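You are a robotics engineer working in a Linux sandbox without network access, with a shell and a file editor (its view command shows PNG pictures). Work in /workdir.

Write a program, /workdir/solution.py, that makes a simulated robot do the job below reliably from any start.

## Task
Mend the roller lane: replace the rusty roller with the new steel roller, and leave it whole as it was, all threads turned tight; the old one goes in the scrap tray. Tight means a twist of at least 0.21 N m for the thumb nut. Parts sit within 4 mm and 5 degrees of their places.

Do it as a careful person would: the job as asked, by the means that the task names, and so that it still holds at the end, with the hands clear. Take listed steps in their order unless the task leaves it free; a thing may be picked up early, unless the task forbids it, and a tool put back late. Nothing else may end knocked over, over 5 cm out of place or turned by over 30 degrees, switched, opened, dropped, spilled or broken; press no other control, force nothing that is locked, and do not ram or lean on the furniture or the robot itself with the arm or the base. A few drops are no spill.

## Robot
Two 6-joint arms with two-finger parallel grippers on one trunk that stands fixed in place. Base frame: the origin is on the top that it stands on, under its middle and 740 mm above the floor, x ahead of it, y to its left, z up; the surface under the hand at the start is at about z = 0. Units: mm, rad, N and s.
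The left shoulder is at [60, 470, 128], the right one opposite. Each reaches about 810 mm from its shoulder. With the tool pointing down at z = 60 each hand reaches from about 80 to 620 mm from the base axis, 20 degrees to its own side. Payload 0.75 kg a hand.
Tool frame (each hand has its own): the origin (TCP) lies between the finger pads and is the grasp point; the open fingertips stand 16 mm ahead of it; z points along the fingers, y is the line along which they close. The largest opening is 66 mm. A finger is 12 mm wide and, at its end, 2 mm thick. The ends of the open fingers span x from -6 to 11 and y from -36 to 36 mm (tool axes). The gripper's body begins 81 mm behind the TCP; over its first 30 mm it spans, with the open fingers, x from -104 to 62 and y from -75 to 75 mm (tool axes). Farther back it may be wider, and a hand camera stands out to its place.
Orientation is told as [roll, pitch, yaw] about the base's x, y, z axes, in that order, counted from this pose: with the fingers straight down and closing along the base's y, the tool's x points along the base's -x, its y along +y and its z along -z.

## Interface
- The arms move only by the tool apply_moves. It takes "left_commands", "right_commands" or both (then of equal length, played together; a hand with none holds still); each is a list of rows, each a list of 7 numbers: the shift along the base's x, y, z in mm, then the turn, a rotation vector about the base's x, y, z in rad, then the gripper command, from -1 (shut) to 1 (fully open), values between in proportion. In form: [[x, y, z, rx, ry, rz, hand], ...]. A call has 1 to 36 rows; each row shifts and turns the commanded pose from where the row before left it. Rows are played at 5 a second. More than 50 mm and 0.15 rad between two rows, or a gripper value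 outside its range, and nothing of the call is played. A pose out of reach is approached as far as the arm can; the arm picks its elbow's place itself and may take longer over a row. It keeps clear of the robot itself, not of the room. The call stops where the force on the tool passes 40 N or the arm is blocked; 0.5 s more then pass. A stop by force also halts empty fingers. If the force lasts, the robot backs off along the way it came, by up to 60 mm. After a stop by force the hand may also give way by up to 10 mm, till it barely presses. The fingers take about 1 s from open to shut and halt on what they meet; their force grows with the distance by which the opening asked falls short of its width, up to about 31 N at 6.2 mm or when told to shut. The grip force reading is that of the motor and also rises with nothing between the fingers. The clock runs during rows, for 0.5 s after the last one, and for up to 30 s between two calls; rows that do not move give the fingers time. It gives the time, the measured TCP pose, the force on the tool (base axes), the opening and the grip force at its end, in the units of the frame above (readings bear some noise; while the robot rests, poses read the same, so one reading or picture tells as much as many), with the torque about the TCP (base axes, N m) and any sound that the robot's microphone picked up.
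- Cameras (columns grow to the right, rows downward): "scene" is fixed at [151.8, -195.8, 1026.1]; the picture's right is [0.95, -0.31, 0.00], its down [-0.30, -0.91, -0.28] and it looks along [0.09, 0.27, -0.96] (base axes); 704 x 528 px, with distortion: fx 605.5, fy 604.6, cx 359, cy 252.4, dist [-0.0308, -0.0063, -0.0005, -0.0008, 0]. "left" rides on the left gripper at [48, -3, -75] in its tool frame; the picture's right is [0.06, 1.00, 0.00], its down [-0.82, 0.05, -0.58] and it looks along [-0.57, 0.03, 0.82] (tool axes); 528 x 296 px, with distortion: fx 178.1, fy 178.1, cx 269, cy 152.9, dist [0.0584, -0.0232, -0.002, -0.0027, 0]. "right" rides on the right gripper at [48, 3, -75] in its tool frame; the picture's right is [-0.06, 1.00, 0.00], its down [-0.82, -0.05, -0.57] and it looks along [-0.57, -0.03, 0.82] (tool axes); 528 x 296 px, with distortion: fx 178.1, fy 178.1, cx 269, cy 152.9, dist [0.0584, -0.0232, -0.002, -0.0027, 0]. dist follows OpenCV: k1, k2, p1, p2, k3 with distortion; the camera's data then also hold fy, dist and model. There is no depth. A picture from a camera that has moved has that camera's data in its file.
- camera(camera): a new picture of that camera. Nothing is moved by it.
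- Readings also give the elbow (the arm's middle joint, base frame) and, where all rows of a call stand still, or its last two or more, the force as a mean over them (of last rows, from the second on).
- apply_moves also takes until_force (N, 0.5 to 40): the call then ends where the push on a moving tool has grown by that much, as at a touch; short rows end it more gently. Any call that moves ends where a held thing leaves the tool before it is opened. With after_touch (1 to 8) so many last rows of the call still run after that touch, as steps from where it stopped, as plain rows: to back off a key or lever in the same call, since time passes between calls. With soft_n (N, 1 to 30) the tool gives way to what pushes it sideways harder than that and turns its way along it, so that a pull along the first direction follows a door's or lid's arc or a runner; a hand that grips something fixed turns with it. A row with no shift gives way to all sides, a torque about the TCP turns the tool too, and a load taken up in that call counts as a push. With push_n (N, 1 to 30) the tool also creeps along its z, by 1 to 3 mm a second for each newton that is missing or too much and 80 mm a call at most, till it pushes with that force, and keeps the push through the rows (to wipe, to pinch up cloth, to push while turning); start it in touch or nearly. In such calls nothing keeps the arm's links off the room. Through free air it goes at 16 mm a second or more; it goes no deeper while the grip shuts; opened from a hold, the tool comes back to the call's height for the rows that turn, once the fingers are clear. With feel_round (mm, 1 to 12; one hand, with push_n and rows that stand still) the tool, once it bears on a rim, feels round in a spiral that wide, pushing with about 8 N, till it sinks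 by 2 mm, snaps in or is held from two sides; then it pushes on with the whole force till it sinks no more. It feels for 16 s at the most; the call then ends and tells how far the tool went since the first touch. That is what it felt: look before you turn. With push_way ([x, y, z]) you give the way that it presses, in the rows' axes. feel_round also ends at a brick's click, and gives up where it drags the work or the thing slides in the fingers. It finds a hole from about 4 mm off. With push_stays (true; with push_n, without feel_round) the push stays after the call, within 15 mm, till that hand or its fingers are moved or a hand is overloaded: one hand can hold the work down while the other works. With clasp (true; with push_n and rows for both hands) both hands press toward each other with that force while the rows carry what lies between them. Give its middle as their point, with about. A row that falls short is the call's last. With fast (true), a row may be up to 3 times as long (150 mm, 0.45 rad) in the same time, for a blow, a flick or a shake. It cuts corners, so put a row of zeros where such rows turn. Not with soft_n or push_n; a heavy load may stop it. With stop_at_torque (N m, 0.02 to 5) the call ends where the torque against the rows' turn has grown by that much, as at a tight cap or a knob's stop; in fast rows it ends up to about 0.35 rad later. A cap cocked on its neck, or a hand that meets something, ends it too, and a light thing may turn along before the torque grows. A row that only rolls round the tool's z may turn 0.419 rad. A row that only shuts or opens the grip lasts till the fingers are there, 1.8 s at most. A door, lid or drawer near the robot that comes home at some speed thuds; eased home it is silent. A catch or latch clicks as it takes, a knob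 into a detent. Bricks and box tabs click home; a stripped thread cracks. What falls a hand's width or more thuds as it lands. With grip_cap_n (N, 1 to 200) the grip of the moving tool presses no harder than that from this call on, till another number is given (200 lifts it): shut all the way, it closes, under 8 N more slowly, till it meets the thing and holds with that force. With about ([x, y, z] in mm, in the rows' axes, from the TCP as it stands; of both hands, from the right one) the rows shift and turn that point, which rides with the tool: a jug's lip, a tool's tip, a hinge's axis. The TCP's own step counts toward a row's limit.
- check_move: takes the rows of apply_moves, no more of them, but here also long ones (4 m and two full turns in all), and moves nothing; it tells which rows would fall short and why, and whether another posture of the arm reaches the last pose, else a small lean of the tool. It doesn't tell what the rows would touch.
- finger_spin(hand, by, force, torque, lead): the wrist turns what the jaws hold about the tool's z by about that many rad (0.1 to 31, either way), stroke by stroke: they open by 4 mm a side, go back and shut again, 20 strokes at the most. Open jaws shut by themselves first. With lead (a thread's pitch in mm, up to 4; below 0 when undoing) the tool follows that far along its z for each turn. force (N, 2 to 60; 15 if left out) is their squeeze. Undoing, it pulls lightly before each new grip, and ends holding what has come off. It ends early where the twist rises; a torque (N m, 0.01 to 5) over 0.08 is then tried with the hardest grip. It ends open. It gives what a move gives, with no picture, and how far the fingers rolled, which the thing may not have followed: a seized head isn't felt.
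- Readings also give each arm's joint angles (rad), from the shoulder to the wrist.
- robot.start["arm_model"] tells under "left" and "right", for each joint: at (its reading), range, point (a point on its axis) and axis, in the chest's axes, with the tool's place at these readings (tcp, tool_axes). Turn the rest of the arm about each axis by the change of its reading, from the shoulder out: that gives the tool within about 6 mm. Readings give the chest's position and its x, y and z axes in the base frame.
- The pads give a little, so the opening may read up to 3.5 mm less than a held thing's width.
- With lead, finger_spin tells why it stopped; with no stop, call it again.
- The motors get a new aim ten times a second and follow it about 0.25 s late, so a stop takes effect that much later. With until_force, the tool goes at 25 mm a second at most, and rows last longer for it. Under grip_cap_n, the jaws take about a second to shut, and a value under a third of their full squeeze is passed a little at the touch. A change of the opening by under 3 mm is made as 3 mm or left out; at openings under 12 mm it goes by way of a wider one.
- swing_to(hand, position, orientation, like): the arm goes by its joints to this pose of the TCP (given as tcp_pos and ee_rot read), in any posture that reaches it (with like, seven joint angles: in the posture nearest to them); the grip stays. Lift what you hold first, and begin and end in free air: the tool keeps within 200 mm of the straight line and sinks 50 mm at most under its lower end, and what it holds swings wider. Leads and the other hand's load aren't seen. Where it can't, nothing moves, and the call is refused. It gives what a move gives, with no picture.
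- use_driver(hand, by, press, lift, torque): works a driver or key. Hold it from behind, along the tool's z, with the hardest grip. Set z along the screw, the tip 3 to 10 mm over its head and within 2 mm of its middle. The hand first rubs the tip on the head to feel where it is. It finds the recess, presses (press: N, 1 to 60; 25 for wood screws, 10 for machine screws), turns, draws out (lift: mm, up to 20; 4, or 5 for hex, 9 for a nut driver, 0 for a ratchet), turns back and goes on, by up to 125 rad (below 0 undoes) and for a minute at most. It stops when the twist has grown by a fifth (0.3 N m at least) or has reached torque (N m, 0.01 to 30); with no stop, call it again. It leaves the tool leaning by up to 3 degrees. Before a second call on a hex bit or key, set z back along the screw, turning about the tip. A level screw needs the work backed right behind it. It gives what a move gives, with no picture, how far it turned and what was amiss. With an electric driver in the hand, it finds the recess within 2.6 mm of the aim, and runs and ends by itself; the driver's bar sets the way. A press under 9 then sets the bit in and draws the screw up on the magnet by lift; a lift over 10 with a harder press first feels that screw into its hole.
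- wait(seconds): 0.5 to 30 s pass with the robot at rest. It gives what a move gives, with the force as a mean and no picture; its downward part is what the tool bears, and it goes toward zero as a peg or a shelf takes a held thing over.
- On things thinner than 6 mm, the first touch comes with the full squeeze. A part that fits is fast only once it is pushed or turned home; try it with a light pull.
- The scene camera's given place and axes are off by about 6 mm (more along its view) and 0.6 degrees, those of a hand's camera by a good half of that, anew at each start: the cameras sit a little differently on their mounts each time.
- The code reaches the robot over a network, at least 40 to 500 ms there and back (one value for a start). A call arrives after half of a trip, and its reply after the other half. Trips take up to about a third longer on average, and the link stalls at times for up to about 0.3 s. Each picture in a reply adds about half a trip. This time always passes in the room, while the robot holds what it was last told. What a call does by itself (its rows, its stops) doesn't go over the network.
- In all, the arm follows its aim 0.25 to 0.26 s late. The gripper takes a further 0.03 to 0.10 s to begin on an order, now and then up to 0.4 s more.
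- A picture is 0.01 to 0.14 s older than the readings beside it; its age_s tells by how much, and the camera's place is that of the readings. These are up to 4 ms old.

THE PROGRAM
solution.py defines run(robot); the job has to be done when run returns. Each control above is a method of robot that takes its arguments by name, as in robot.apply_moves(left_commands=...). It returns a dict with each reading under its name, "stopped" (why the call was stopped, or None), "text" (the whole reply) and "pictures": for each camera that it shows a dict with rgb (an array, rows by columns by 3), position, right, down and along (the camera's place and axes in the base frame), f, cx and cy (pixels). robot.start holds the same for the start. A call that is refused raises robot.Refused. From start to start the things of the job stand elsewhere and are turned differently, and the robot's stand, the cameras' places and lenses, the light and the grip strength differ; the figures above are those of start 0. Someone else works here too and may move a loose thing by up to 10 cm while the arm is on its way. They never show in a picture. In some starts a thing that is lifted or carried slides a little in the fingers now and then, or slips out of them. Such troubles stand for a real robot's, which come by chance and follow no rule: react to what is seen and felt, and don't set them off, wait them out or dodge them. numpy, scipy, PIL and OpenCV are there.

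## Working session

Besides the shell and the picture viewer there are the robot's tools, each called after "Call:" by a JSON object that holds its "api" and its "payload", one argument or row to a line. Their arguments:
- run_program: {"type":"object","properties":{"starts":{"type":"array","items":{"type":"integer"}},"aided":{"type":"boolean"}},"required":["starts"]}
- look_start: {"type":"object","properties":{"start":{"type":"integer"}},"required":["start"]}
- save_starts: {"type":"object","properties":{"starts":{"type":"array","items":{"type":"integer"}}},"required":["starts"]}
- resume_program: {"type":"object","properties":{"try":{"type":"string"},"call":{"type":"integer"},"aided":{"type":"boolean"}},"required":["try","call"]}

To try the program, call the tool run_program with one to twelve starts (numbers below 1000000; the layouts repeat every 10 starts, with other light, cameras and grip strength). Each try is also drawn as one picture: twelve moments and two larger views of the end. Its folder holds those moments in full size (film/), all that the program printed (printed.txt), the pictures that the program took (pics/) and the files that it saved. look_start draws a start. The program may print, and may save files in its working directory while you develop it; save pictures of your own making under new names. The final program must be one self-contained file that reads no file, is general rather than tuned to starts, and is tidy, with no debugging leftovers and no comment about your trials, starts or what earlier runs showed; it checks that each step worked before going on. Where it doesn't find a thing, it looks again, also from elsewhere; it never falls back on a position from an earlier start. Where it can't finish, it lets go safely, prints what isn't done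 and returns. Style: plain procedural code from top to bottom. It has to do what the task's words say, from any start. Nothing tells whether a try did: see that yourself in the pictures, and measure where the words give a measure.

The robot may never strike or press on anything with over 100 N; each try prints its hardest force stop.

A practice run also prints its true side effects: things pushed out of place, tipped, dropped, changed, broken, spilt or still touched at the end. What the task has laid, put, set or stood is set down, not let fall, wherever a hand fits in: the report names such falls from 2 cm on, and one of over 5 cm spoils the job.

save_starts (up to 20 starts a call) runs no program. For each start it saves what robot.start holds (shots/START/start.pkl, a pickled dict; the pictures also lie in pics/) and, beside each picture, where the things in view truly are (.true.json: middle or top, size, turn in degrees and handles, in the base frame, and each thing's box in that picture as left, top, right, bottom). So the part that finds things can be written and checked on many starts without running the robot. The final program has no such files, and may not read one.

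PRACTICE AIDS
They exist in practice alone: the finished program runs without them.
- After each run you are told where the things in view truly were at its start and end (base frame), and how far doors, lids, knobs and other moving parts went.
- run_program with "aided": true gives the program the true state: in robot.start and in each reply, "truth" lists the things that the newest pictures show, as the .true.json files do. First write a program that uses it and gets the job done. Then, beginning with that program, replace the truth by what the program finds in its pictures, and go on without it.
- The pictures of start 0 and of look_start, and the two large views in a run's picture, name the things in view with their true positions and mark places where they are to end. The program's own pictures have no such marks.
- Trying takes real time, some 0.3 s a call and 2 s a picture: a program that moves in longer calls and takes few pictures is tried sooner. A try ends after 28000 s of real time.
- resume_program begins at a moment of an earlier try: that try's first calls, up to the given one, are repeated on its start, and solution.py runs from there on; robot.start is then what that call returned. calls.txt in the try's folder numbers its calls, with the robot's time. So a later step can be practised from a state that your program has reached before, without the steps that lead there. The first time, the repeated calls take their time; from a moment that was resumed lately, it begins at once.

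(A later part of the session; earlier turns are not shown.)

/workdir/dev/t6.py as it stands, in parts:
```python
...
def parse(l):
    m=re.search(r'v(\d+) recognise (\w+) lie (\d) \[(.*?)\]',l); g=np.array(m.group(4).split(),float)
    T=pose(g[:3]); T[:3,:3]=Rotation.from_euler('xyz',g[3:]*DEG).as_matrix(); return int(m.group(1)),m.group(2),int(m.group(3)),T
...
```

```bash
cd /workdir; dev/final.sh; python3 -m pyflakes solution.py 2>&1 | head; awk 'length>125' solution.py | wc -l; grep -n -i -E "open\(|pickle|debug|truth|TODO|start [0-9]|log\(" solution.py; python3 - <<'E'
import ast,re
s=open('/workdir/solution.py').read(); t=ast.parse(s)
names=[n.name for n in t.body if isinstance(n,ast.FunctionDef)]+[x.id for n in t.body if isinstance(n,ast.Assign) for tt in n.targets for x in ast.walk(tt) if isinstance(x,ast.Name)]
print('unused:',[n for n in names if len(re.findall(r'\b'+n+r'\b',s))<2], 'dups:',{n for n in names if names.count(n)>1})
E
cat src/c_vision.py src/d_fingers.py
```

```text
2078 solution.py
534afb70c5e5d4749af6d58e4b2f7e10  solution.py
python3.13: No module named pyflakes
0
221:    maps[HOLE] = -1.5 * np.log(r + g + b + 20)
433:    casts = np.log((colours[(shown > 0) & (colours[..., 0] > 45)] + 0.5) / BROWN)
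unused: ['run'] dups: set()

# ---------------------------------------------------------------- pictures

BROWN = np.float32([125, 94, 59])


def colour_maps(rgb):
    """How much each pixel looks like each material, from 0 to 1. The bench's brown sets the exposure."""
    soft = cv2.GaussianBlur(rgb, (0, 0), 0.6)
    clipped = ramp(soft[..., 0], 220, 242)
    for _ in range(2):
        r, g, b = cv2.split(soft)
        hue, tint = (g - b) / np.maximum(r - b, 4), (r - b) / (r + 10)
        brown = (np.abs(hue - 0.53) < 0.12) & (np.abs(tint - 0.49) < 0.13) & (r > 50)
        if brown.mean() > 0.05:
            soft = soft * (BROWN / np.median(soft[::3, ::3][brown[::3, ::3]], 0)) ** 0.7
    maps = np.zeros((8,) + r.shape, np.float32)
    maps[BLUE] = ramp((b - r) / (b + 12), 0.12, 0.35)
    glare = np.maximum(0.25 * ramp(r, 190, 240), 0.19 * clipped)
    maps[YELLOW] = ramp(hue, 0.62, 0.72) * ramp(tint + glare, 0.34, 0.46) * ramp(r, 70, 110)
    bleached = 0.2 * clipped * ramp(tint, 0.6, 0.4)
    maps[RED] = ramp(hue - bleached, 0.30, 0.18) * ramp(tint, 0.14, 0.26) * ramp(r, 40, 70)
    maps[RUST] = ramp(hue, 0.18, 0.28) * ramp(hue, 0.49, 0.42) * ramp(tint, 0.42, 0.54) * ramp(r, 30, 55)
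    plain = (1 - maps[BLUE]) * (1 - maps[RED]) * (1 - maps[YELLOW])
    maps[STEEL] = plain * ramp(tint, 0.45, 0.37) * ramp(g, 45, 80)
    maps[GREY] = plain * ramp(tint, 0.38, 0.26) * ramp(g, 150, 110)
    maps[BENCH] = ramp(tint, 0.35, 0.44) * ramp(tint, 0.68, 0.60) * ramp(hue, 0.36, 0.45) * ramp(hue, 0.72, 0.63)
    maps[HOLE] = -1.5 * np.log(r + g + b + 20)
    return maps


def make_view(picture, gains=1):
    rgb = np.float32(np.minimum(picture["rgb"] * gains, 255 * np.min(gains)))
    T = np.eye(4)
    T[:3, :3] = Rotation.from_matrix(np.array([picture[k] for k in ("right", "down", "along")]).T).as_matrix()
    T[:3, 3] = picture["position"]
    return {"rgb": rgb, "maps": colour_maps(rgb), "T": T, "free": np.ones(rgb.shape[:2], bool),
            "f": np.array([picture["f"], picture.get("fy", picture["f"])]),
            "c": np.array([picture["cx"], picture["cy"]]),
            "dist": np.array(picture.get("dist", np.zeros(5)), float)}


def distort(view, xy):
    k1, k2, p1, p2, k3 = view["dist"]
    x, y = xy[..., 0], xy[..., 1]
    r2 = x * x + y * y
    q = np.minimum(r2, 3.2)
    k = 1 + q * (k1 + q * (k2 + q * k3))
    return np.stack([x * k + 2 * p1 * x * y + p2 * (r2 + 2 * x * x), y * k + p1 * (r2 + 2 * y * y) + 2 * p2 * x * y], -1)


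def project(view, points):
    """Pixels of points given in the camera's frame."""
    xy = np.clip(points[..., :2] / np.maximum(points[..., 2:], 1e-3), -6, 6)
    return distort(view, xy) * view["f"] + view["c"]


def rays(view, pixels):
    """Directions in the camera's frame (z = 1) that the pixels look along."""
    goal = (np.asarray(pixels, float) - view["c"]) / view["f"]
    xy = goal.copy()
    for _ in range(8):
        xy += goal - distort(view, xy)
    return np.concatenate([xy, np.ones(xy.shape[:-1] + (1,))], -1)


def usable(view, pixels, margin=2):
    height, width = view["free"].shape
    x, y = np.round(pixels[..., 0]).astype(int), np.round(pixels[..., 1]).astype(int)
    inside = (x >= margin) & (x < width - margin) & (y >= margin) & (y < height - margin)
    return inside & view["free"][np.clip(y, 0, height - 1), np.clip(x, 0, width - 1)]


def sample(image, pixels):
    pixels = pixels.astype(np.float32)
    return cv2.remap(image, pixels[..., 0], pixels[..., 1], cv2.INTER_LINEAR, borderMode=cv2.BORDER_REPLICATE)


def cast(things, directions):
    """Depth and material of the first thing that each ray meets. Poses are in the camera's frame."""
    depth = np.full(len(directions), np.inf)
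    material = np.full(len(directions), BENCH)
    for body, T in things:
        eye = inv(T)[:3, 3]
        d = T[:3, :3].T @ directions.T
        d[np.abs(d) < 1e-9] = 1e-9
        slowness = 1 / d
        width = np.abs(slowness)
        for axis, centre, half, stuff in body["solids"]:
            o = eye - centre
            middle, reach = -o[:, None] * slowness, half[:, None] * width
            near, far = (middle - reach).max(0), (middle + reach).min(0)
            hit = np.flatnonzero((near < far) & (near > 0) & (near < depth))
            near, far = near[hit], far[hit]
            if axis is not None:
                i, j = (axis + 1) % 3, (axis + 2) % 3
                a, b = d[i, hit] ** 2 + d[j, hit] ** 2, o[i] * d[i, hit] + o[j] * d[j, hit]
                square = b * b - a * (o[i] ** 2 + o[j] ** 2 - half[i] ** 2)
                root = np.sqrt(np.maximum(square, 0))
                near = np.maximum(near, (-b - root) / a)
                inside = (square > 0) & (near < np.minimum(far, (root - b) / a)) & (near < depth[hit])
                if stuff == HOLE:
                    stuff = np.where(far < (root - b) / a, BEYOND, HOLE)[inside]
                hit, near = hit[inside], near[inside]
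            depth[hit], material[hit] = near, stuff
    return depth, material


def outline(body, eye):
    """Points and tangents, about 1 mm apart, on a body's edges and on its cylinders' sides as seen from the eye."""
    points, tangents = [body["points"]], [body["tangents"]]
    for axis, centre, half, stuff in body["solids"]:
        if axis is not None and half[axis] > 3 and stuff != HOLE:
            along, radius = np.eye(3)[axis], half[axis - 1]
            toward = (eye - centre) * (1 - along)
            share = min(radius / norm(toward), 1.0)
            toward = toward / norm(toward)
            for side in (-1, 1):
                rim = centre + radius * (share * toward + side * np.sqrt(1 - share ** 2) * np.cross(along, toward))
                line = rim + np.outer(np.arange(1 - half[axis], half[axis]), along)
                points.append(line)
                tangents.append(np.tile(along, (len(line), 1)))
    return np.vstack(points), np.vstack(tangents)


def expected_edges(view, body, T, others):
    """The body's edges that should show in the picture, with the materials on their two sides."""
    points, tangents = outline(body, inv(T)[:3, 3])
    seen = apply(T, points)
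    pixels = project(view, seen)
    keep = np.flatnonzero((seen[:, 2] > 15) & usable(view, pixels, 4))
    points, tangents, seen, pixels = points[keep], tangents[keep], seen[keep], pixels[keep]
    way = project(view, seen + 0.2 * tangents @ T[:3, :3].T) - pixels
    normals = way[:, ::-1] * [1, -1] / (norm(way, axis=1, keepdims=True) + 1e-9)
    things = [(body, T)] + list(others)
    keep = np.flatnonzero(cast(things, seen / seen[:, 2:])[0] > seen[:, 2] - 0.7)
    cells = pixels[keep] // 4 @ [4, 4000] + np.round(np.arctan2(*normals[keep].T) / (np.pi / 4)) % 4
    keep = keep[np.unique(cells, return_index=True)[1]]
    points, pixels, normals = points[keep], pixels[keep], normals[keep]
    beside = pixels + np.array([-2.2, -0.3, 0.3, 2.2])[:, None, None] * normals
    stuff = cast(things, rays(view, beside).reshape(-1, 3))[1].reshape(4, -1)
    keep = (stuff[0] == stuff[1]) & (stuff[2] == stuff[3]) & (stuff[1] != stuff[2])
    keep &= (usable(view, beside) & (stuff != BEYOND)).all(0)
    return points[keep], pixels[keep], normals[keep], stuff[1][keep], stuff[2][keep]


def summit(curves, best):
    """Where between its neighbours each curve's peak lies, in steps."""
    a, b, c = (curves[np.arange(len(best)), best + k] for k in (-1, 0, 1))
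    return np.clip(0.5 * (a - c) / np.minimum(a - 2 * b + c, -1e-6), -1, 1)


def refine(misses, x, trust, prior, reach):
    """Robust least squares on misses in pixels over a shift and a turn. Returns them and their covariance."""
    for width in np.geomspace(reach, max(0.22 * reach, 0.55), 5):
        miss = misses(x)
        J = np.array([(misses(x + step) - miss) / step.sum() for step in np.diag([1e-2] * 3 + [1e-4] * 3)]).T
        weight = trust / (1 + (miss / width) ** 2) ** 2
        cov = inv(J.T @ (J * weight[:, None]) + prior)
        x = x - cov @ (J.T @ (weight * miss) + prior @ x)
    return x, cov


def find_edges(view, pixels, normals, before, behind, reach):
    """How far along its normal each edge truly lies, and whether it was found."""
    steps = np.arange(-reach - 3, reach + 3.01, 0.5)
    line = pixels[:, None] + steps[:, None] * normals[:, None]
    maps = np.array([sample(m, line) for m in view["maps"]])
    rows = np.arange(len(pixels))
    sign = maps[before, rows] * (behind != HOLE)[:, None] - maps[behind, rows] * (before != HOLE)[:, None]
    side = normals[:, None, ::-1] * [1, -1]
    colour = sum(sample(view["rgb"], line + k * side) for k in (-0.8, 0, 0.8)) / 3
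    count = len(steps) - 12
    contrast = sum(sign[:, 6 - k:6 - k + count] - sign[:, 6 + k:6 + k + count] for k in (2, 3, 4, 5)) / 4
    slope = norm(colour[:, 7:7 + count] - colour[:, 5:5 + count], axis=2)
    peak = (slope >= np.roll(slope, 1, 1)) & (slope >= np.roll(slope, -1, 1)) & usable(view, line[:, 6:6 + count])
    peak[:, [0, -1]] = False
    score = np.where(peak, np.minimum(contrast, 1.5) + 0.5 * slope / (slope + 30) - 0.35 * np.abs(steps[6:-6]) / reach, -9)
    best = np.clip(score.argmax(1), 1, count - 2)
    found = peak[rows, best] & (contrast[rows, best] > 0.45) & (slope[rows, best] > 4)
    return steps[6 + best] + 0.5 * summit(slope, best), found


def fit(view, body, T0, pivot, spread, others=(), reaches=(10, 6, 4, 3)):
    """Refines a body's pose in the camera's frame on the picture's edges.

    T0 is the pose expected; spread is how far it may be off (or the covariance), along and about the axes of pivot.
    others are bodies with their poses, which hide it or show behind it. Besides the share of all edges that are met,
    the result tells that of the edges which fix the body's place along its length.
    """
    spread = np.asarray(spread, float)
    prior = inv(spread if spread.ndim == 2 else np.diag(spread ** 2))
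    back = inv(pivot)
    x = np.zeros(6)

    def moved(values):
        return pivot @ pose(values[:3], values[3:]) @ back @ T0

    result = {"T": T0, "share": 0.0, "lengthwise": 0.0, "count": 0, "expected": 0, "x": x, "cov": inv(prior)}
    for reach in reaches:
        points, pixels, normals, before, behind = expected_edges(view, body, moved(x), others)
        result["expected"] = max(len(points), result["count"])
        if len(points) < 8:
            return result
        offset, found = find_edges(view, pixels, normals, before, behind, reach)
        if found.sum() < 8:
            return result
        crosswise = np.abs(((project(view, apply(moved(x), points + [5, 0, 0])) - pixels) * normals).sum(1)) > 1
        points, normals = points[found], normals[found]
        goal = (pixels[found] * normals).sum(1) + offset[found]

        def misses(values):
            return (project(view, apply(moved(values), points)) * normals).sum(1) - goal

        x, cov = refine(misses, x, 0.4, prior, reach)
        good = np.abs(misses(x)) < 1.2
        result.update(T=moved(x), share=good.sum() / len(found), count=int(good.sum()), x=x, cov=cov,
                      lengthwise=(good[crosswise[found]].sum() + 3) / (crosswise.sum() + 6))
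    return result


def from_above(view, image, grid, height):
    """A picture's values at the places of a level grid, and which of those the picture shows."""
    seen = apply(inv(view["T"]), np.dstack([grid, np.full(grid.shape[:2], height)]))
    pixels = project(view, seen)
    shown = usable(view, pixels) & (seen[..., 2] > 0.3 * norm(seen, axis=2))
    return sample(image, pixels), shown.astype(np.float32)


def square_grid(centre, cells, size):
    steps = size * np.arange(-cells, cells + 1)
    return np.dstack(np.meshgrid(centre[0] + steps, centre[1] + steps))


def white_balance(picture):
    """A camera's gains that give the bench, the commonest brownish colour within reach, its usual tint."""
    view = make_view(picture)
    grid = np.dstack(np.meshgrid(np.arange(60, 460, 4.0), np.arange(-450, 450, 4.0)))
    colours, shown = from_above(view, cv2.GaussianBlur(view["rgb"], (0, 0), 1.5), grid, 0.0)
    casts = np.log((colours[(shown > 0) & (colours[..., 0] > 45)] + 0.5) / BROWN)
    casts -= casts.mean(1, keepdims=True)
    counts, edges, _ = np.histogram2d(casts[:, 0], casts[:, 2], 60, [(-0.3, 0.3)] * 2)
    red, blue = edges[list(np.unravel_index(cv2.GaussianBlur(counts, (0, 0), 1.5).argmax(), counts.shape))] + 0.005
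    return np.exp([-red, red + blue, -blue])


def top_view(body, grid):
    """Material and height of the body, seen from straight above, at the places of a grid in its frame."""
    material, top = np.full(grid.shape[:-1], BENCH), np.full(grid.shape[:-1], -np.inf)
    for axis, centre, half, stuff in body["solids"]:
        off = np.abs(grid - centre[:2]) / half[:2]
        hit = ((norm(off, axis=-1) if axis == 2 else off.max(-1)) <= 1) & (top < centre[2] + half[2])
        material[hit], top[hit] = stuff, centre[2] + half[2]
    return material, top


def depth_in(mask, size):
    """How far each cell lies inside a mask, in mm."""
    return size * np.minimum(cv2.distanceTransform(np.uint8(mask), cv2.DIST_L2, 5), 1000)


def search(view, thing, near, radius, turns, barred):
    """Looks for a thing that lies level within a radius of a pose, turned by one of the turns.

    Returns the best pose and its score, 1 for a perfect match. barred tells which places to leave out.
    """
    size = 2.0 if thing["half"][1] < 40 else 3.0
    cells, reach = int((norm(thing["half"][:2]) + 24) / size), int(radius / size)
    material, _ = top_view(thing["body"], square_grid((0, 0), cells, size))
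    grid = square_grid(near[:2, 3], cells + reach, size)
    value, shown = from_above(view, view["maps"][BENCH] + view["maps"][RED], grid, near[2, 3])
    foreign = cv2.blur(shown * (1 - value), (7, 7)) > 0.4
    alone = (depth_in(depth_in(foreign, size) < 55, size) > 62) | (thing["kind"] == "lane")
    layers = []
    for stuff in set(range(BLUE, HOLE)) & set(material.ravel()):
        inside = np.float32(material == stuff)
        if inside.sum() > 0.08 * (material != BENCH).sum() and (stuff != YELLOW or thing["kind"] != "nut"):
            away = depth_in(material != stuff, size)
            height = near[2, 3] + np.median([centre[2] for _, centre, _, other in thing["body"]["solids"] if other == stuff])
            value, shown = from_above(view, view["maps"][stuff], grid, height)
            ring = np.float32((away > 8) & (away < 22))
            layers += [(shown * (1.5 * (value * alone) - 0.5), inside / inside.sum()), (-shown * value, ring / ring.sum())]
    places = square_grid(near[:2, 3], reach, size)
    cost = 0.05 * norm(places - near[:2, 3], axis=2) / radius + 9 * barred(places)
    best = (near, -9.0)
    for turn in turns:
        yaw = yaw_of(near) + turn
        M = cv2.getRotationMatrix2D((cells, cells), -yaw / DEG, 1)
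        score = sum(cv2.matchTemplate(image, cv2.warpAffine(mask, M, mask.shape), cv2.TM_CCORR) for image, mask in layers)
        score = 2 * score / len(layers) - cost
        row, column = np.unravel_index(score.argmax(), score.shape)
        if score[row, column] > best[1]:
            best = (flat(*places[row, column], near[2, 3], yaw), float(score[row, column]))
    return best


# ---------------------------------------------------------------- the hand cameras

def finger_corners(opening, side):
    """A finger's outline in the tool's frame: near edge, the two corners of the tip, far edge."""
    corners = np.array([[15.27, 17.33, -19.1], [8.83, 0.18, 15.9], [-1.16, -0.1, 15.08], [-15.96, 4.06, -24.92]])
    return (corners + [0, opening / 2, 0]) * [1, side, 1]


def hide_fingers(view, mount, opening):
    mask = np.zeros(view["free"].shape, np.uint8)
    for side in (-1, 1):
        a, b, c, d = finger_corners(opening, side)
        path = np.array([a + [0, 150 * side, 0], a, b, c, d, c + 1.8 * (d - c)])
        dense = np.vstack([np.linspace(p, q, 12) for p, q in zip(path, path[1:])])
        edge = project(view, apply(inv(mount), dense))
        out = view["c"][0] + 900 * side
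        rim = np.vstack([[out, edge[0, 1]], edge, [edge[-1, 0], 900], [out, 900]])
        cv2.fillPoly(mask, [np.round(rim).astype(np.int32)], 1)
    view["free"] = cv2.dilate(mask, np.ones((3, 3), np.uint8)) == 0


def hide_body(view, body, T):
    seen = apply(T, body["points"])
    hull = cv2.convexHull(np.round(project(view, seen[seen[:, 2] > 20])).astype(np.int32))
    mask = cv2.fillConvexPoly(np.zeros(view["free"].shape, np.uint8), hull, 1)
    view["free"] &= cv2.dilate(mask, np.ones((3, 3), np.uint8)) == 0


def fit_mount(view, opening, nominal):
    """The camera's true pose in the tool's frame, from the fingers' outlines in its picture."""
    spread = np.array([3, 2.5, 4, 0.004, 0.004, 0.004])
    points, tangents = [], []
    for side in (-1, 1):
        corners = finger_corners(opening, side)
        for k, shares in enumerate((np.linspace(0.1, 0.92, 14), np.linspace(0.25, 0.75, 6), np.linspace(0.08, 0.95, 14))):
            points.append(corners[k] + np.outer(shares, corners[k + 1] - corners[k]))
            tangents.append(np.tile(side * (corners[k + 1] - corners[k]), (len(shares), 1)))
    points, tangents = np.vstack(points), np.vstack(tangents)
    rows = np.arange(len(points))

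    def mount(values):
        return pose(values[:3]) @ nominal @ pose(turn=values[3:])

    x = np.zeros(6)
    for reach in (20, 14, 9, 5, 3, 3):
        pixels = project(view, apply(inv(mount(x)), points))
        way = project(view, apply(inv(mount(x)), points + 0.01 * tangents)) - pixels
        normals = way[:, ::-1] * [-1, 1] / norm(way, axis=1, keepdims=True)
        steps = np.arange(-reach - 1, reach + 1.01, 0.5)
        red = sample(view["rgb"][:, :, 0], pixels[:, None] + steps[:, None] * normals[:, None])
        rise = red[:, 4:] - red[:, :-4]
        best = np.clip((rise / (red[:, 4:] + red[:, :-4] + 30) * (red[:, :-4] < 80)).argmax(1), 1, rise.shape[1] - 2)
        for _ in range(2):
            best = np.clip(best + np.argmax([rise[rows, best + k] for k in (-1, 0, 1)], 0) - 1, 1, rise.shape[1] - 2)
        goal = (pixels * normals).sum(1) + steps[best + 2] + 0.5 * summit(rise, best)

        def misses(values):
            return (project(view, apply(inv(mount(values)), points)) * normals).sum(1) - goal

        x, _ = refine(misses, x, 2.0 * (rise[rows, best] > 15), np.diag(spread ** -2), reach)
    return mount(x)
```

```bash
cd /workdir && md5sum solution.py && wc -l solution.py && python3 -m py_compile solution.py && echo ok && ls runs | tail -3
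```

```text
534afb70c5e5d4749af6d58e4b2f7e10  solution.py
2078 solution.py
ok
049_start207
049_start208
049_start209
```

Call:
{"api": "run_program", "payload": {
  "starts": [210,211,212,213,214,215,216,217,218,219,220,221],
  "aided": false
}}

```text
start 210: the program ran to its end; ended at 1479 s after 983 calls; force stops 0; side effects: none; picture: runs/050_start210/film.png
truly, at the start (base frame, mm): roller lane frame middle [199.0, 149.0, 51.0], turned -91.0 degrees; steel roller middle [203.0, 286.0, 45.0], turned -91.0 degrees; steel roller middle [201.0, 231.0, 45.0], turned -91.0 degrees; steel roller middle [200.0, 176.0, 45.0], turned -91.0 degrees; steel roller middle [355.0, -76.0, 30.0], turned -90.0 degrees; steel roller middle [197.0, 66.0, 45.0], turned -91.0 degrees; steel roller middle [196.0, 11.0, 45.0], turned -91.0 degrees; guide rail middle [114.0, 151.0, 75.0], turned -91.0 degrees; keeper bar middle [285.0, 146.0, 56.0], turned -91.0 degrees; guide rail middle [285.0, 146.0, 75.0], turned -91.0 degrees; thumb nut middle [114.0, 151.0, 96.0], turned -91.0 degrees; thumb nut middle [285.0, 146.0, 96.0], turned -91.0 degrees; rusty roller middle [198.0, 121.0, 45.0], turned -91.0 degrees; scrap tray top [351.0, -203.0, 4.0], turned -105.0 degrees; scrap tray middle [351.0, -203.0, 18.0], turned -105.0 degrees; roller lane leaflet middle [650.0, 113.0, 133.0], turned -87.0 degrees
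truly, at the end (base frame, mm): roller lane frame middle [199.0, 149.0, 51.0], turned -91.0 degrees; steel roller middle [203.0, 286.0, 45.0], turned -91.0 degrees; steel roller middle [201.0, 231.0, 45.0], turned -91.0 degrees; steel roller middle [200.0, 176.0, 45.0], turned -91.0 degrees; steel roller middle [198.0, 121.0, 45.0], turned -92.0 degrees; steel roller middle [197.0, 66.0, 45.0], turned -91.0 degrees; steel roller middle [196.0, 11.0, 45.0], turned -91.0 degrees; keeper bar middle [114.0, 150.0, 56.0], turned -92.0 degrees; guide rail middle [114.0, 152.0, 75.0], turned -91.0 degrees; keeper bar middle [285.0, 147.0, 56.0], turned -92.0 degrees; guide rail middle [284.0, 147.0, 75.0], turned -91.0 degrees; thumb nut middle [114.0, 151.0, 96.0], turned 36.0 degrees; thumb nut middle [285.0, 146.0, 96.0], turned 42.0 degrees; rusty roller middle [348.0, -206.0, 20.0], turned -106.0 degrees; scrap tray top [351.0, -203.0, 4.0], turned -105.0 degrees
The lane is mended, and the rusty roller is in the scrap tray.

start 211: the program ran to its end; ended at 1394 s after 979 calls; force stops 0; side effects: none; picture: runs/050_start211/film.png
truly, at the start (base frame, mm): roller lane frame middle [297.0, 263.0, 51.0], turned -111.0 degrees; steel roller middle [346.0, 392.0, 45.0], turned -111.0 degrees; steel roller middle [327.0, 340.0, 45.0], turned -111.0 degrees; steel roller middle [307.0, 289.0, 45.0], turned -111.0 degrees; steel roller middle [355.0, -76.0, 30.0], turned -90.0 degrees; steel roller middle [268.0, 186.0, 45.0], turned -111.0 degrees; steel roller middle [248.0, 135.0, 45.0], turned -111.0 degrees; keeper bar middle [217.0, 294.0, 56.0], turned -111.0 degrees; guide rail middle [217.0, 294.0, 75.0], turned -111.0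 degrees; keeper bar middle [377.0, 233.0, 56.0], turned -111.0 degrees; guide rail middle [377.0, 233.0, 75.0], turned -111.0 degrees; thumb nut middle [217.0, 294.0, 96.0], turned -111.0 degrees; thumb nut middle [377.0, 233.0, 96.0], turned -111.0 degrees; rusty roller middle [287.0, 238.0, 45.0], turned -111.0 degrees; scrap tray top [412.0, -179.0, 4.0], turned -83.0 degrees; scrap tray middle [412.0, -179.0, 18.0], turned -83.0 degrees
truly, at the end (base frame, mm): roller lane frame middle [297.0, 263.0, 51.0], turned -111.0 degrees; steel roller middle [347.0, 392.0, 45.0], turned -111.0 degrees; steel roller middle [327.0, 341.0, 45.0], turned -111.0 degrees; steel roller middle [307.0, 289.0, 45.0], turned -111.0 degrees; steel roller middle [287.0, 237.0, 45.0], turned -111.0 degrees; steel roller middle [268.0, 187.0, 45.0], turned -111.0 degrees; steel roller middle [248.0, 135.0, 45.0], turned -111.0 degrees; keeper bar middle [217.0, 293.0, 56.0], turned -111.0 degrees; guide rail middle [217.0, 295.0, 75.0], turned -111.0 degrees; keeper bar middle [377.0, 233.0, 56.0], turned -111.0 degrees; guide rail middle [377.0, 232.0, 75.0], turned -111.0 degrees; thumb nut middle [217.0, 294.0, 96.0], turned 8.0 degrees; thumb nut middle [377.0, 233.0, 96.0], turned 16.0 degrees; rusty roller middle [409.0, -181.0, 20.0], turned -83.0 degrees; scrap tray top [412.0, -179.0, 4.0], turned -83.0 degrees
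The lane is mended, and the rusty roller is in the scrap tray.

start 212: the program ran to its end; ended at 1583 s after 1123 calls; force stops 0; side effects: none; picture: runs/050_start212/film.png
truly, at the start (base frame, mm): roller lane frame middle [335.0, 227.0, 51.0], turned -95.0 degrees; steel roller middle [347.0, 364.0, 45.0], turned -95.0 degrees; steel roller middle [342.0, 309.0, 45.0], turned -95.0 degrees; steel roller middle [338.0, 254.0, 45.0], turned -95.0 degrees; steel roller middle [355.0, -76.0, 30.0], turned -90.0 degrees; steel roller middle [328.0, 145.0, 45.0], turned -95.0 degrees; steel roller middle [323.0, 90.0, 45.0], turned -95.0 degrees; keeper bar middle [250.0, 234.0, 56.0], turned -95.0 degrees; guide rail middle [250.0, 234.0, 75.0], turned -95.0 degrees; keeper bar middle [420.0, 220.0, 56.0], turned -95.0 degrees; guide rail middle [420.0, 220.0, 75.0], turned -95.0 degrees; thumb nut middle [250.0, 234.0, 96.0], turned -95.0 degrees; thumb nut middle [420.0, 220.0, 96.0], turned -95.0 degrees; rusty roller middle [333.0, 200.0, 45.0], turned -95.0 degrees; scrap tray top [467.0, -214.0, 4.0], turned -96.0 degrees; roller lane leaflet middle [608.0, 169.0, 133.0], turned -87.0 degrees
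truly, at the end (base frame, mm): roller lane frame middle [335.0, 227.0, 51.0], turned -95.0 degrees; steel roller middle [347.0, 363.0, 45.0], turned -95.0 degrees; steel roller middle [342.0, 309.0, 45.0], turned -95.0 degrees; steel roller middle [337.0, 254.0, 45.0], turned -95.0 degrees; steel roller middle [333.0, 199.0, 45.0], turned -95.0 degrees; steel roller middle [328.0, 144.0, 45.0], turned -95.0 degrees; steel roller middle [323.0, 89.0, 45.0], turned -95.0 degrees; keeper bar middle [250.0, 234.0, 56.0], turned -95.0 degrees; guide rail middle [250.0, 234.0, 75.0], turned -95.0 degrees; keeper bar middle [421.0, 219.0, 56.0], turned -95.0 degrees; guide rail middle [421.0, 219.0, 75.0], turned -95.0 degrees; thumb nut middle [250.0, 234.0, 96.0], turned 33.0 degrees; thumb nut middle [420.0, 220.0, 96.0], turned 25.0 degrees; rusty roller middle [469.0, -213.0, 20.0], turned -96.0 degrees; scrap tray top [467.0, -214.0, 4.0], turned -96.0 degrees
Trouble: the far thumb nut is not where it was.
The lane is mended, and the rusty roller is in the scrap tray.

start 213: the program ran to its end; ended at 1644 s after 1001 calls; force stops 0; side effects: none; picture: runs/050_start213/film.png
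truly, at the start (base frame, mm): roller lane frame middle [275.0, 218.0, 51.0], turned -77.0 degrees; steel roller middle [245.0, 352.0, 45.0], turned -77.0 degrees; steel roller middle [257.0, 298.0, 45.0], turned -77.0 degrees; steel roller middle [269.0, 245.0, 45.0], turned -77.0 degrees; steel roller middle [255.0, -76.0, 30.0], turned -90.0 degrees; steel roller middle [294.0, 138.0, 45.0], turned -77.0 degrees; steel roller middle [306.0, 84.0, 45.0], turned -77.0 degrees; keeper bar middle [192.0, 199.0, 56.0], turned -77.0 degrees; guide rail middle [192.0, 199.0, 75.0], turned -77.0 degrees; keeper bar middle [359.0, 237.0, 56.0], turned -77.0 degrees; guide rail middle [359.0, 237.0, 75.0], turned -77.0 degrees; thumb nut middle [192.0, 199.0, 96.0], turned -77.0 degrees; thumb nut middle [359.0, 237.0, 96.0], turned -77.0 degrees; rusty roller middle [281.0, 191.0, 45.0], turned -77.0 degrees; scrap tray top [223.0, -178.0, 4.0], turned -95.0 degrees; scrap tray middle [223.0, -178.0, 18.0], turned -95.0 degrees
truly, at the end (base frame, mm): roller lane frame middle [275.0, 218.0, 51.0], turned -77.0 degrees; steel roller middle [245.0, 353.0, 45.0], turned -77.0 degrees; steel roller middle [257.0, 299.0, 45.0], turned -77.0 degrees; steel roller middle [269.0, 245.0, 45.0], turned -77.0 degrees; steel roller middle [281.0, 190.0, 45.0], turned -77.0 degrees; steel roller middle [294.0, 138.0, 45.0], turned -77.0 degrees; steel roller middle [306.0, 85.0, 45.0], turned -77.0 degrees; keeper bar middle [193.0, 200.0, 56.0], turned -77.0 degrees; guide rail middle [193.0, 199.0, 75.0], turned -77.0 degrees; keeper bar middle [359.0, 238.0, 56.0], turned -77.0 degrees; guide rail middle [360.0, 237.0, 75.0], turned -77.0 degrees; thumb nut middle [192.0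, 199.0, 96.0], turned 8.0 degrees; thumb nut middle [359.0, 237.0, 96.0], turned 63.0 degrees; rusty roller middle [223.0, -180.0, 20.0], turned -96.0 degrees; scrap tray top [223.0, -177.0, 4.0], turned -95.0 degrees
The lane is mended, and the rusty roller is in the scrap tray.

start 214: the program ran to its end; ended at 732 s after 420 calls; force stops 0; side effects: none; picture: runs/050_start214/film.png
truly, at the start (base frame, mm): roller lane frame middle [232.0, 164.0, 51.0], turned -66.0 degrees; steel roller middle [176.0, 290.0, 45.0], turned -66.0 degrees; steel roller middle [198.0, 240.0, 45.0], turned -66.0 degrees; steel roller middle [220.0, 190.0, 45.0], turned -66.0 degrees; steel roller middle [255.0, -76.0, 30.0], turned -90.0 degrees; steel roller middle [265.0, 89.0, 45.0], turned -66.0 degrees; steel roller middle [287.0, 39.0, 45.0], turned -66.0 degrees; keeper bar middle [153.0, 130.0, 56.0], turned -66.0 degrees; guide rail middle [153.0, 130.0, 75.0], turned -66.0 degrees; keeper bar middle [310.0, 199.0, 56.0], turned -66.0 degrees; guide rail middle [310.0, 199.0, 75.0], turned -66.0 degrees; thumb nut middle [153.0, 130.0, 96.0], turned -66.0 degrees; thumb nut middle [310.0, 199.0, 96.0], turned -66.0 degrees; rusty roller middle [243.0, 139.0, 45.0], turned -66.0 degrees; scrap tray top [389.0, -192.0, 4.0], turned -86.0 degrees; scrap tray middle [389.0, -192.0, 18.0], turned -86.0 degrees
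truly, at the end (base frame, mm): roller lane frame middle [232.0, 165.0, 51.0], turned -66.0 degrees; steel roller middle [176.0, 291.0, 45.0], turned -66.0 degrees; steel roller middle [198.0, 240.0, 45.0], turned -66.0 degrees; steel roller middle [220.0, 190.0, 45.0], turned -66.0 degrees; steel roller middle [255.0, -76.0, 30.0], turned -90.0 degrees; steel roller middle [265.0, 90.0, 45.0], turned -66.0 degrees; steel roller middle [287.0, 39.0, 45.0], turned -66.0 degrees; keeper bar middle [92.0, 101.0, 6.0], turned -66.0 degrees; guide rail middle [390.0, 656.0, 13.0], turned -95.0 degrees; keeper bar middle [456.0, 542.0, 6.0], turned -125.0 degrees; guide rail middle [436.0, 423.0, 13.0], turned -125.0 degrees; thumb nut middle [11.0, 138.0, 8.0], turned -41.0 degrees; thumb nut middle [441.0, 616.0, 8.0], turned 99.0 degrees; rusty roller middle [242.0, 140.0, 45.0], turned -66.0 degrees; scrap tray top [389.0, -192.0, 4.0], turned -86.0 degrees
Trouble: there is no free place for the near keeper bar.
Trouble: there is no free place for the near keeper bar.
Trouble: there is no free place for the near keeper bar.
Trouble: there is no free place for the near keeper bar.
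Trouble: there is no free place for the near keeper bar.
Trouble: there is no free place for the near keeper bar.
Trouble: there is no free place for the near keeper bar.
Giving up: it did not work in seven attempts.
Trouble: there is no free place for the near keeper bar.
Not done: lay aside the near keeper bar, lay aside the rusty roller, refit the new roller, scrap the rusty roller, refit the far keeper bar, refit the far guide rail, refit the near keeper bar, refit the near guide rail, screw on the far thumb nut, screw on the near thumb nut.

start 215: the program ran to its end; ended at 1647 s after 1141 calls; force stops 0; side effects: none; picture: runs/050_start215/film.png
truly, at the start (base frame, mm): roller lane frame middle [295.0, 213.0, 51.0], turned -74.0 degrees; steel roller middle [257.0, 345.0, 45.0], turned -74.0 degrees; steel roller middle [272.0, 292.0, 45.0], turned -74.0 degrees; steel roller middle [288.0, 240.0, 45.0], turned -74.0 degrees; steel roller middle [255.0, -76.0, 30.0], turned -90.0 degrees; steel roller middle [318.0, 134.0, 45.0], turned -74.0 degrees; steel roller middle [333.0, 81.0, 45.0], turned -74.0 degrees; keeper bar middle [213.0, 190.0, 56.0], turned -74.0 degrees; guide rail middle [213.0, 190.0, 75.0], turned -74.0 degrees; keeper bar middle [377.0, 237.0, 56.0], turned -74.0 degrees; guide rail middle [377.0, 237.0, 75.0], turned -74.0 degrees; thumb nut middle [213.0, 190.0, 96.0], turned -74.0 degrees; thumb nut middle [377.0, 237.0, 96.0], turned -74.0 degrees; rusty roller middle [303.0, 187.0, 45.0], turned -74.0 degrees; scrap tray top [146.0, -214.0, 4.0], turned -73.0 degrees; scrap tray middle [146.0, -214.0, 18.0], turned -73.0 degrees
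truly, at the end (base frame, mm): roller lane frame middle [295.0, 213.0, 51.0], turned -74.0 degrees; steel roller middle [257.0, 346.0, 45.0], turned -74.0 degrees; steel roller middle [272.0, 293.0, 45.0], turned -74.0 degrees; steel roller middle [287.0, 240.0, 45.0], turned -74.0 degrees; steel roller middle [303.0, 186.0, 45.0], turned -74.0 degrees; steel roller middle [318.0, 134.0, 45.0], turned -74.0 degrees; steel roller middle [333.0, 82.0, 45.0], turned -74.0 degrees; keeper bar middle [212.0, 190.0, 56.0], turned -74.0 degrees; guide rail middle [213.0, 190.0, 75.0], turned -74.0 degrees; keeper bar middle [376.0, 237.0, 56.0], turned -74.0 degrees; guide rail middle [377.0, 237.0, 75.0], turned -74.0 degrees; thumb nut middle [213.0, 190.0, 96.0], turned 151.0 degrees; thumb nut middle [377.0, 237.0, 96.0], turned 51.0 degrees; rusty roller middle [146.0, -216.0, 20.0], turned -76.0 degrees; scrap tray top [146.0, -214.0, 4.0], turned -73.0 degrees
Trouble: the far keeper bar slipped out of the fingers.
Trouble: the far keeper bar slipped out of the fingers.
The lane is mended, and the rusty roller is in the scrap tray.

start 216: the program ran to its end; ended at 1319 s after 1002 calls; force stops 0; side effects: none; picture: runs/050_start216/film.png
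truly, at the start (base frame, mm): roller lane frame middle [280.0, 237.0, 51.0], turned -100.0 degrees; steel roller middle [303.0, 373.0, 45.0], turned -100.0 degrees; steel roller middle [294.0, 319.0, 45.0], turned -100.0 degrees; steel roller middle [284.0, 264.0, 45.0], turned -100.0 degrees; steel roller middle [355.0, -76.0, 30.0], turned -90.0 degrees; steel roller middle [265.0, 156.0, 45.0], turned -100.0 degrees; steel roller middle [256.0, 102.0, 45.0], turned -100.0 degrees; keeper bar middle [195.0, 252.0, 56.0], turned -100.0 degrees; guide rail middle [195.0, 252.0, 75.0], turned -100.0 degrees; keeper bar middle [364.0, 222.0, 56.0], turned -100.0 degrees; guide rail middle [364.0, 222.0, 75.0], turned -100.0 degrees; thumb nut middle [195.0, 252.0, 96.0], turned -100.0 degrees; thumb nut middle [364.0, 222.0, 96.0], turned -100.0 degrees; rusty roller middle [275.0, 210.0, 45.0], turned -100.0 degrees; scrap tray top [423.0, -192.0, 4.0], turned -94.0 degrees; scrap tray middle [423.0, -192.0, 18.0], turned -94.0 degrees
truly, at the end (base frame, mm): roller lane frame middle [280.0, 237.0, 51.0], turned -100.0 degrees; steel roller middle [303.0, 373.0, 45.0], turned -100.0 degrees; steel roller middle [294.0, 319.0, 45.0], turned -100.0 degrees; steel roller middle [284.0, 265.0, 45.0], turned -100.0 degrees; steel roller middle [274.0, 211.0, 45.0], turned -100.0 degrees; steel roller middle [265.0, 157.0, 45.0], turned -100.0 degrees; steel roller middle [256.0, 103.0, 45.0], turned -100.0 degrees; keeper bar middle [195.0, 253.0, 56.0], turned -100.0 degrees; guide rail middle [195.0, 253.0, 75.0], turned -100.0 degrees; keeper bar middle [363.0, 224.0, 56.0], turned -100.0 degrees; guide rail middle [364.0, 223.0, 75.0], turned -100.0 degrees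; thumb nut middle [195.0, 252.0, 96.0], turned -76.0 degrees; thumb nut middle [364.0, 223.0, 96.0], turned 34.0 degrees; rusty roller middle [423.0, -192.0, 20.0], turned -94.0 degrees; scrap tray top [423.0, -192.0, 4.0], turned -94.0 degrees
The lane is mended, and the rusty roller is in the scrap tray.

start 217: the program ran to its end; ended at 1500 s after 1060 calls; force stops 0; side effects: none; picture: runs/050_start217/film.png
truly, at the start (base frame, mm): roller lane frame middle [234.0, 192.0, 51.0], turned -89.0 degrees; steel roller middle [232.0, 330.0, 45.0], turned -89.0 degrees; steel roller middle [233.0, 275.0, 45.0], turned -89.0 degrees; steel roller middle [234.0, 220.0, 45.0], turned -89.0 degrees; steel roller middle [355.0, -76.0, 30.0], turned -90.0 degrees; steel roller middle [236.0, 110.0, 45.0], turned -89.0 degrees; steel roller middle [237.0, 55.0, 45.0], turned -89.0 degrees; keeper bar middle [149.0, 191.0, 56.0], turned -89.0 degrees; guide rail middle [149.0, 191.0, 75.0], turned -89.0 degrees; keeper bar middle [320.0, 194.0, 56.0], turned -89.0 degrees; guide rail middle [320.0, 194.0, 75.0], turned -89.0 degrees; thumb nut middle [149.0, 191.0, 96.0], turned -89.0 degrees; thumb nut middle [320.0, 194.0, 96.0], turned -89.0 degrees; rusty roller middle [235.0, 165.0, 45.0], turned -89.0 degrees; scrap tray top [342.0, -186.0, 4.0], turned -85.0 degrees; scrap tray middle [342.0, -186.0, 18.0], turned -85.0 degrees
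truly, at the end (base frame, mm): roller lane frame middle [234.0, 192.0, 51.0], turned -89.0 degrees; steel roller middle [232.0, 329.0, 45.0], turned -89.0 degrees; steel roller middle [233.0, 274.0, 45.0], turned -89.0 degrees; steel roller middle [234.0, 219.0, 45.0], turned -89.0 degrees; steel roller middle [236.0, 164.0, 45.0], turned -89.0 degrees; steel roller middle [236.0, 109.0, 45.0], turned -89.0 degrees; steel roller middle [237.0, 54.0, 45.0], turned -89.0 degrees; keeper bar middle [149.0, 191.0, 56.0], turned -89.0 degrees; guide rail middle [149.0, 190.0, 75.0], turned -89.0 degrees; keeper bar middle [320.0, 193.0, 56.0], turned -89.0 degrees; guide rail middle [319.0, 194.0, 75.0], turned -89.0 degrees; thumb nut middle [149.0, 191.0, 96.0], turned 42.0 degrees; thumb nut middle [320.0, 193.0, 96.0], turned 38.0 degrees; rusty roller middle [342.0, -189.0, 20.0], turned -85.0 degrees; scrap tray top [342.0, -186.0, 4.0], turned -85.0 degrees
The lane is mended, and the rusty roller is in the scrap tray.

start 218: the program ran to its end; ended at 1669 s after 1195 calls; force stops 0; side effects: none; picture: runs/050_start218/film.png
truly, at the start (base frame, mm): roller lane frame middle [287.0, 287.0, 51.0], turned -94.0 degrees; steel roller middle [296.0, 424.0, 45.0], turned -94.0 degrees; steel roller middle [292.0, 369.0, 45.0], turned -94.0 degrees; steel roller middle [289.0, 314.0, 45.0], turned -94.0 degrees; steel roller middle [255.0, -76.0, 30.0], turned -90.0 degrees; steel roller middle [281.0, 204.0, 45.0], turned -94.0 degrees; steel roller middle [278.0, 149.0, 45.0], turned -94.0 degrees; keeper bar middle [201.0, 292.0, 56.0], turned -94.0 degrees; guide rail middle [201.0, 292.0, 75.0], turned -94.0 degrees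; keeper bar middle [372.0, 281.0, 56.0], turned -94.0 degrees; guide rail middle [372.0, 281.0, 75.0], turned -94.0 degrees; thumb nut middle [201.0, 292.0, 96.0], turned -94.0 degrees; thumb nut middle [372.0, 281.0, 96.0], turned -94.0 degrees; rusty roller middle [285.0, 259.0, 45.0], turned -94.0 degrees; scrap tray top [277.0, -169.0, 4.0], turned -86.0 degrees; scrap tray middle [277.0, -169.0, 18.0], turned -86.0 degrees
truly, at the end (base frame, mm): roller lane frame middle [287.0, 287.0, 51.0], turned -94.0 degrees; steel roller middle [296.0, 424.0, 45.0], turned -94.0 degrees; steel roller middle [292.0, 370.0, 45.0], turned -94.0 degrees; steel roller middle [289.0, 315.0, 45.0], turned -94.0 degrees; steel roller middle [284.0, 259.0, 45.0], turned -94.0 degrees; steel roller middle [281.0, 205.0, 45.0], turned -94.0 degrees; steel roller middle [278.0, 150.0, 45.0], turned -94.0 degrees; keeper bar middle [202.0, 291.0, 56.0], turned -93.0 degrees; guide rail middle [202.0, 293.0, 75.0], turned -94.0 degrees; keeper bar middle [373.0, 280.0, 56.0], turned -94.0 degrees; guide rail middle [372.0, 281.0, 75.0], turned -94.0 degrees; thumb nut middle [201.0, 292.0, 96.0], turned 36.0 degrees; thumb nut middle [372.0, 281.0, 96.0], turned 32.0 degrees; rusty roller middle [278.0, -174.0, 20.0], turned -88.0 degrees; scrap tray top [277.0, -169.0, 4.0], turned -86.0 degrees
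Trouble: the far guide rail slipped out of the fingers.
The lane is mended, and the rusty roller is in the scrap tray.

start 219: the program ran to its end; ended at 1694 s after 1029 calls; force stops 0; side effects: none; picture: runs/050_start219/film.png
truly, at the start (base frame, mm): roller lane frame middle [397.0, 387.0, 51.0], turned -121.0 degrees; steel roller middle [468.0, 506.0, 45.0], turned -121.0 degrees; steel roller middle [440.0, 458.0, 45.0], turned -121.0 degrees; steel roller middle [412.0, 411.0, 45.0], turned -121.0 degrees; steel roller middle [355.0, -76.0, 30.0], turned -90.0 degrees; steel roller middle [355.0, 316.0, 45.0], turned -121.0 degrees; steel roller middle [327.0, 269.0, 45.0], turned -121.0 degrees; keeper bar middle [324.0, 431.0, 56.0], turned -121.0 degrees; guide rail middle [324.0, 431.0, 75.0], turned -121.0 degrees; keeper bar middle [471.0, 344.0, 56.0], turned -121.0 degrees; guide rail middle [471.0, 344.0, 75.0], turned -121.0 degrees; thumb nut middle [324.0, 431.0, 96.0], turned -121.0 degrees; thumb nut middle [471.0, 344.0, 96.0], turned -121.0 degrees; rusty roller middle [383.0, 364.0, 45.0], turned -121.0 degrees; scrap tray top [277.0, -182.0, 4.0], turned 103.0 degrees; scrap tray middle [277.0, -182.0, 18.0], turned 103.0 degrees
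truly, at the end (base frame, mm): roller lane frame middle [397.0, 387.0, 51.0], turned -121.0 degrees; steel roller middle [468.0, 506.0, 45.0], turned -121.0 degrees; steel roller middle [440.0, 459.0, 45.0], turned -121.0 degrees; steel roller middle [412.0, 411.0, 45.0], turned -121.0 degrees; steel roller middle [384.0, 364.0, 45.0], turned -121.0 degrees; steel roller middle [356.0, 317.0, 45.0], turned -121.0 degrees; steel roller middle [328.0, 270.0, 45.0], turned -121.0 degrees; keeper bar middle [324.0, 432.0, 56.0], turned -121.0 degrees; guide rail middle [323.0, 430.0, 75.0], turned -120.0 degrees; keeper bar middle [472.0, 344.0, 56.0], turned -121.0 degrees; guide rail middle [470.0, 343.0, 75.0], turned -120.0 degrees; thumb nut middle [324.0, 431.0, 96.0], turned 16.0 degrees; thumb nut middle [471.0, 344.0, 96.0], turned 10.0 degrees; rusty roller middle [270.0, -183.0, 20.0], turned -76.0 degrees; scrap tray top [277.0, -182.0, 4.0], turned 103.0 degrees
Trouble: the new roller's place is out of the left arm's reach.
The lane is mended, and the rusty roller is in the scrap tray.

start 220: the program ran to its end; ended at 1729 s after 1136 calls; force stops 0; side effects: none; picture: runs/050_start220/film.png
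truly, at the start (base frame, mm): roller lane frame middle [199.0, 149.0, 51.0], turned -91.0 degrees; steel roller middle [203.0, 286.0, 45.0], turned -91.0 degrees; steel roller middle [201.0, 231.0, 45.0], turned -91.0 degrees; steel roller middle [200.0, 176.0, 45.0], turned -91.0 degrees; steel roller middle [355.0, -76.0, 30.0], turned -90.0 degrees; steel roller middle [197.0, 66.0, 45.0], turned -91.0 degrees; steel roller middle [196.0, 11.0, 45.0], turned -91.0 degrees; keeper bar middle [114.0, 151.0, 56.0], turned -91.0 degrees; guide rail middle [114.0, 151.0, 75.0], turned -91.0 degrees; keeper bar middle [285.0, 146.0, 56.0], turned -91.0 degrees; guide rail middle [285.0, 146.0, 75.0], turned -91.0 degrees; thumb nut middle [114.0, 151.0, 96.0], turned -91.0 degrees; thumb nut middle [285.0, 146.0, 96.0], turned -91.0 degrees; rusty roller middle [198.0, 121.0, 45.0], turned -91.0 degrees; scrap tray top [351.0, -203.0, 4.0], turned -105.0 degrees; scrap tray middle [351.0, -203.0, 18.0], turned -105.0 degrees
truly, at the end (base frame, mm): roller lane frame middle [199.0, 149.0, 51.0], turned -92.0 degrees; steel roller middle [203.0, 287.0, 45.0], turned -92.0 degrees; steel roller middle [201.0, 232.0, 45.0], turned -92.0 degrees; steel roller middle [200.0, 177.0, 45.0], turned -92.0 degrees; steel roller middle [200.0, 121.0, 45.0], turned -92.0 degrees; steel roller middle [197.0, 67.0, 45.0], turned -92.0 degrees; steel roller middle [196.0, 12.0, 45.0], turned -92.0 degrees; keeper bar middle [113.0, 150.0, 56.0], turned -91.0 degrees; guide rail middle [115.0, 152.0, 75.0], turned -92.0 degrees; keeper bar middle [284.0, 146.0, 56.0], turned -92.0 degrees; guide rail middle [285.0, 147.0, 75.0], turned -92.0 degrees; thumb nut middle [114.0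, 151.0, 96.0], turned 82.0 degrees; thumb nut middle [285.0, 146.0, 96.0], turned 43.0 degrees; rusty roller middle [347.0, -204.0, 20.0], turned -105.0 degrees; scrap tray top [351.0, -203.0, 4.0], turned -105.0 degrees
Trouble: the near guide rail slipped out of the fingers.
The lane is mended, and the rusty roller is in the scrap tray.

start 221: the program ran to its end; ended at 1502 s after 1069 calls; force stops 0; side effects: none; picture: runs/050_start221/film.png
truly, at the start (base frame, mm): roller lane frame middle [297.0, 263.0, 51.0], turned -111.0 degrees; steel roller middle [346.0, 392.0, 45.0], turned -111.0 degrees; steel roller middle [327.0, 340.0, 45.0], turned -111.0 degrees; steel roller middle [307.0, 289.0, 45.0], turned -111.0 degrees; steel roller middle [355.0, -76.0, 30.0], turned -90.0 degrees; steel roller middle [268.0, 186.0, 45.0], turned -111.0 degrees; steel roller middle [248.0, 135.0, 45.0], turned -111.0 degrees; keeper bar middle [217.0, 294.0, 56.0], turned -111.0 degrees; guide rail middle [217.0, 294.0, 75.0], turned -111.0 degrees; keeper bar middle [377.0, 233.0, 56.0], turned -111.0 degrees; guide rail middle [377.0, 233.0, 75.0], turned -111.0 degrees; thumb nut middle [217.0, 294.0, 96.0], turned -111.0 degrees; thumb nut middle [377.0, 233.0, 96.0], turned -111.0 degrees; rusty roller middle [287.0, 238.0, 45.0], turned -111.0 degrees; scrap tray top [412.0, -179.0, 4.0], turned -83.0 degrees; scrap tray middle [412.0, -179.0, 18.0], turned -83.0 degrees
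truly, at the end (base frame, mm): roller lane frame middle [297.0, 263.0, 51.0], turned -111.0 degrees; steel roller middle [347.0, 392.0, 45.0], turned -111.0 degrees; steel roller middle [327.0, 341.0, 45.0], turned -111.0 degrees; steel roller middle [307.0, 289.0, 45.0], turned -111.0 degrees; steel roller middle [288.0, 238.0, 45.0], turned -111.0 degrees; steel roller middle [268.0, 187.0, 45.0], turned -111.0 degrees; steel roller middle [248.0, 135.0, 45.0], turned -111.0 degrees; keeper bar middle [218.0, 293.0, 56.0], turned -111.0 degrees; guide rail middle [218.0, 294.0, 75.0], turned -111.0 degrees; keeper bar middle [377.0, 232.0, 56.0], turned -111.0 degrees; guide rail middle [378.0, 233.0, 75.0], turned -111.0 degrees; thumb nut middle [217.0, 294.0, 96.0], turned 14.0 degrees; thumb nut middle [377.0, 233.0, 96.0], turned 22.0 degrees; rusty roller middle [411.0, -184.0, 20.0], turned -83.0 degrees; scrap tray top [412.0, -179.0, 4.0], turned -83.0 degrees
The lane is mended, and the rusty roller is in the scrap tray.
```

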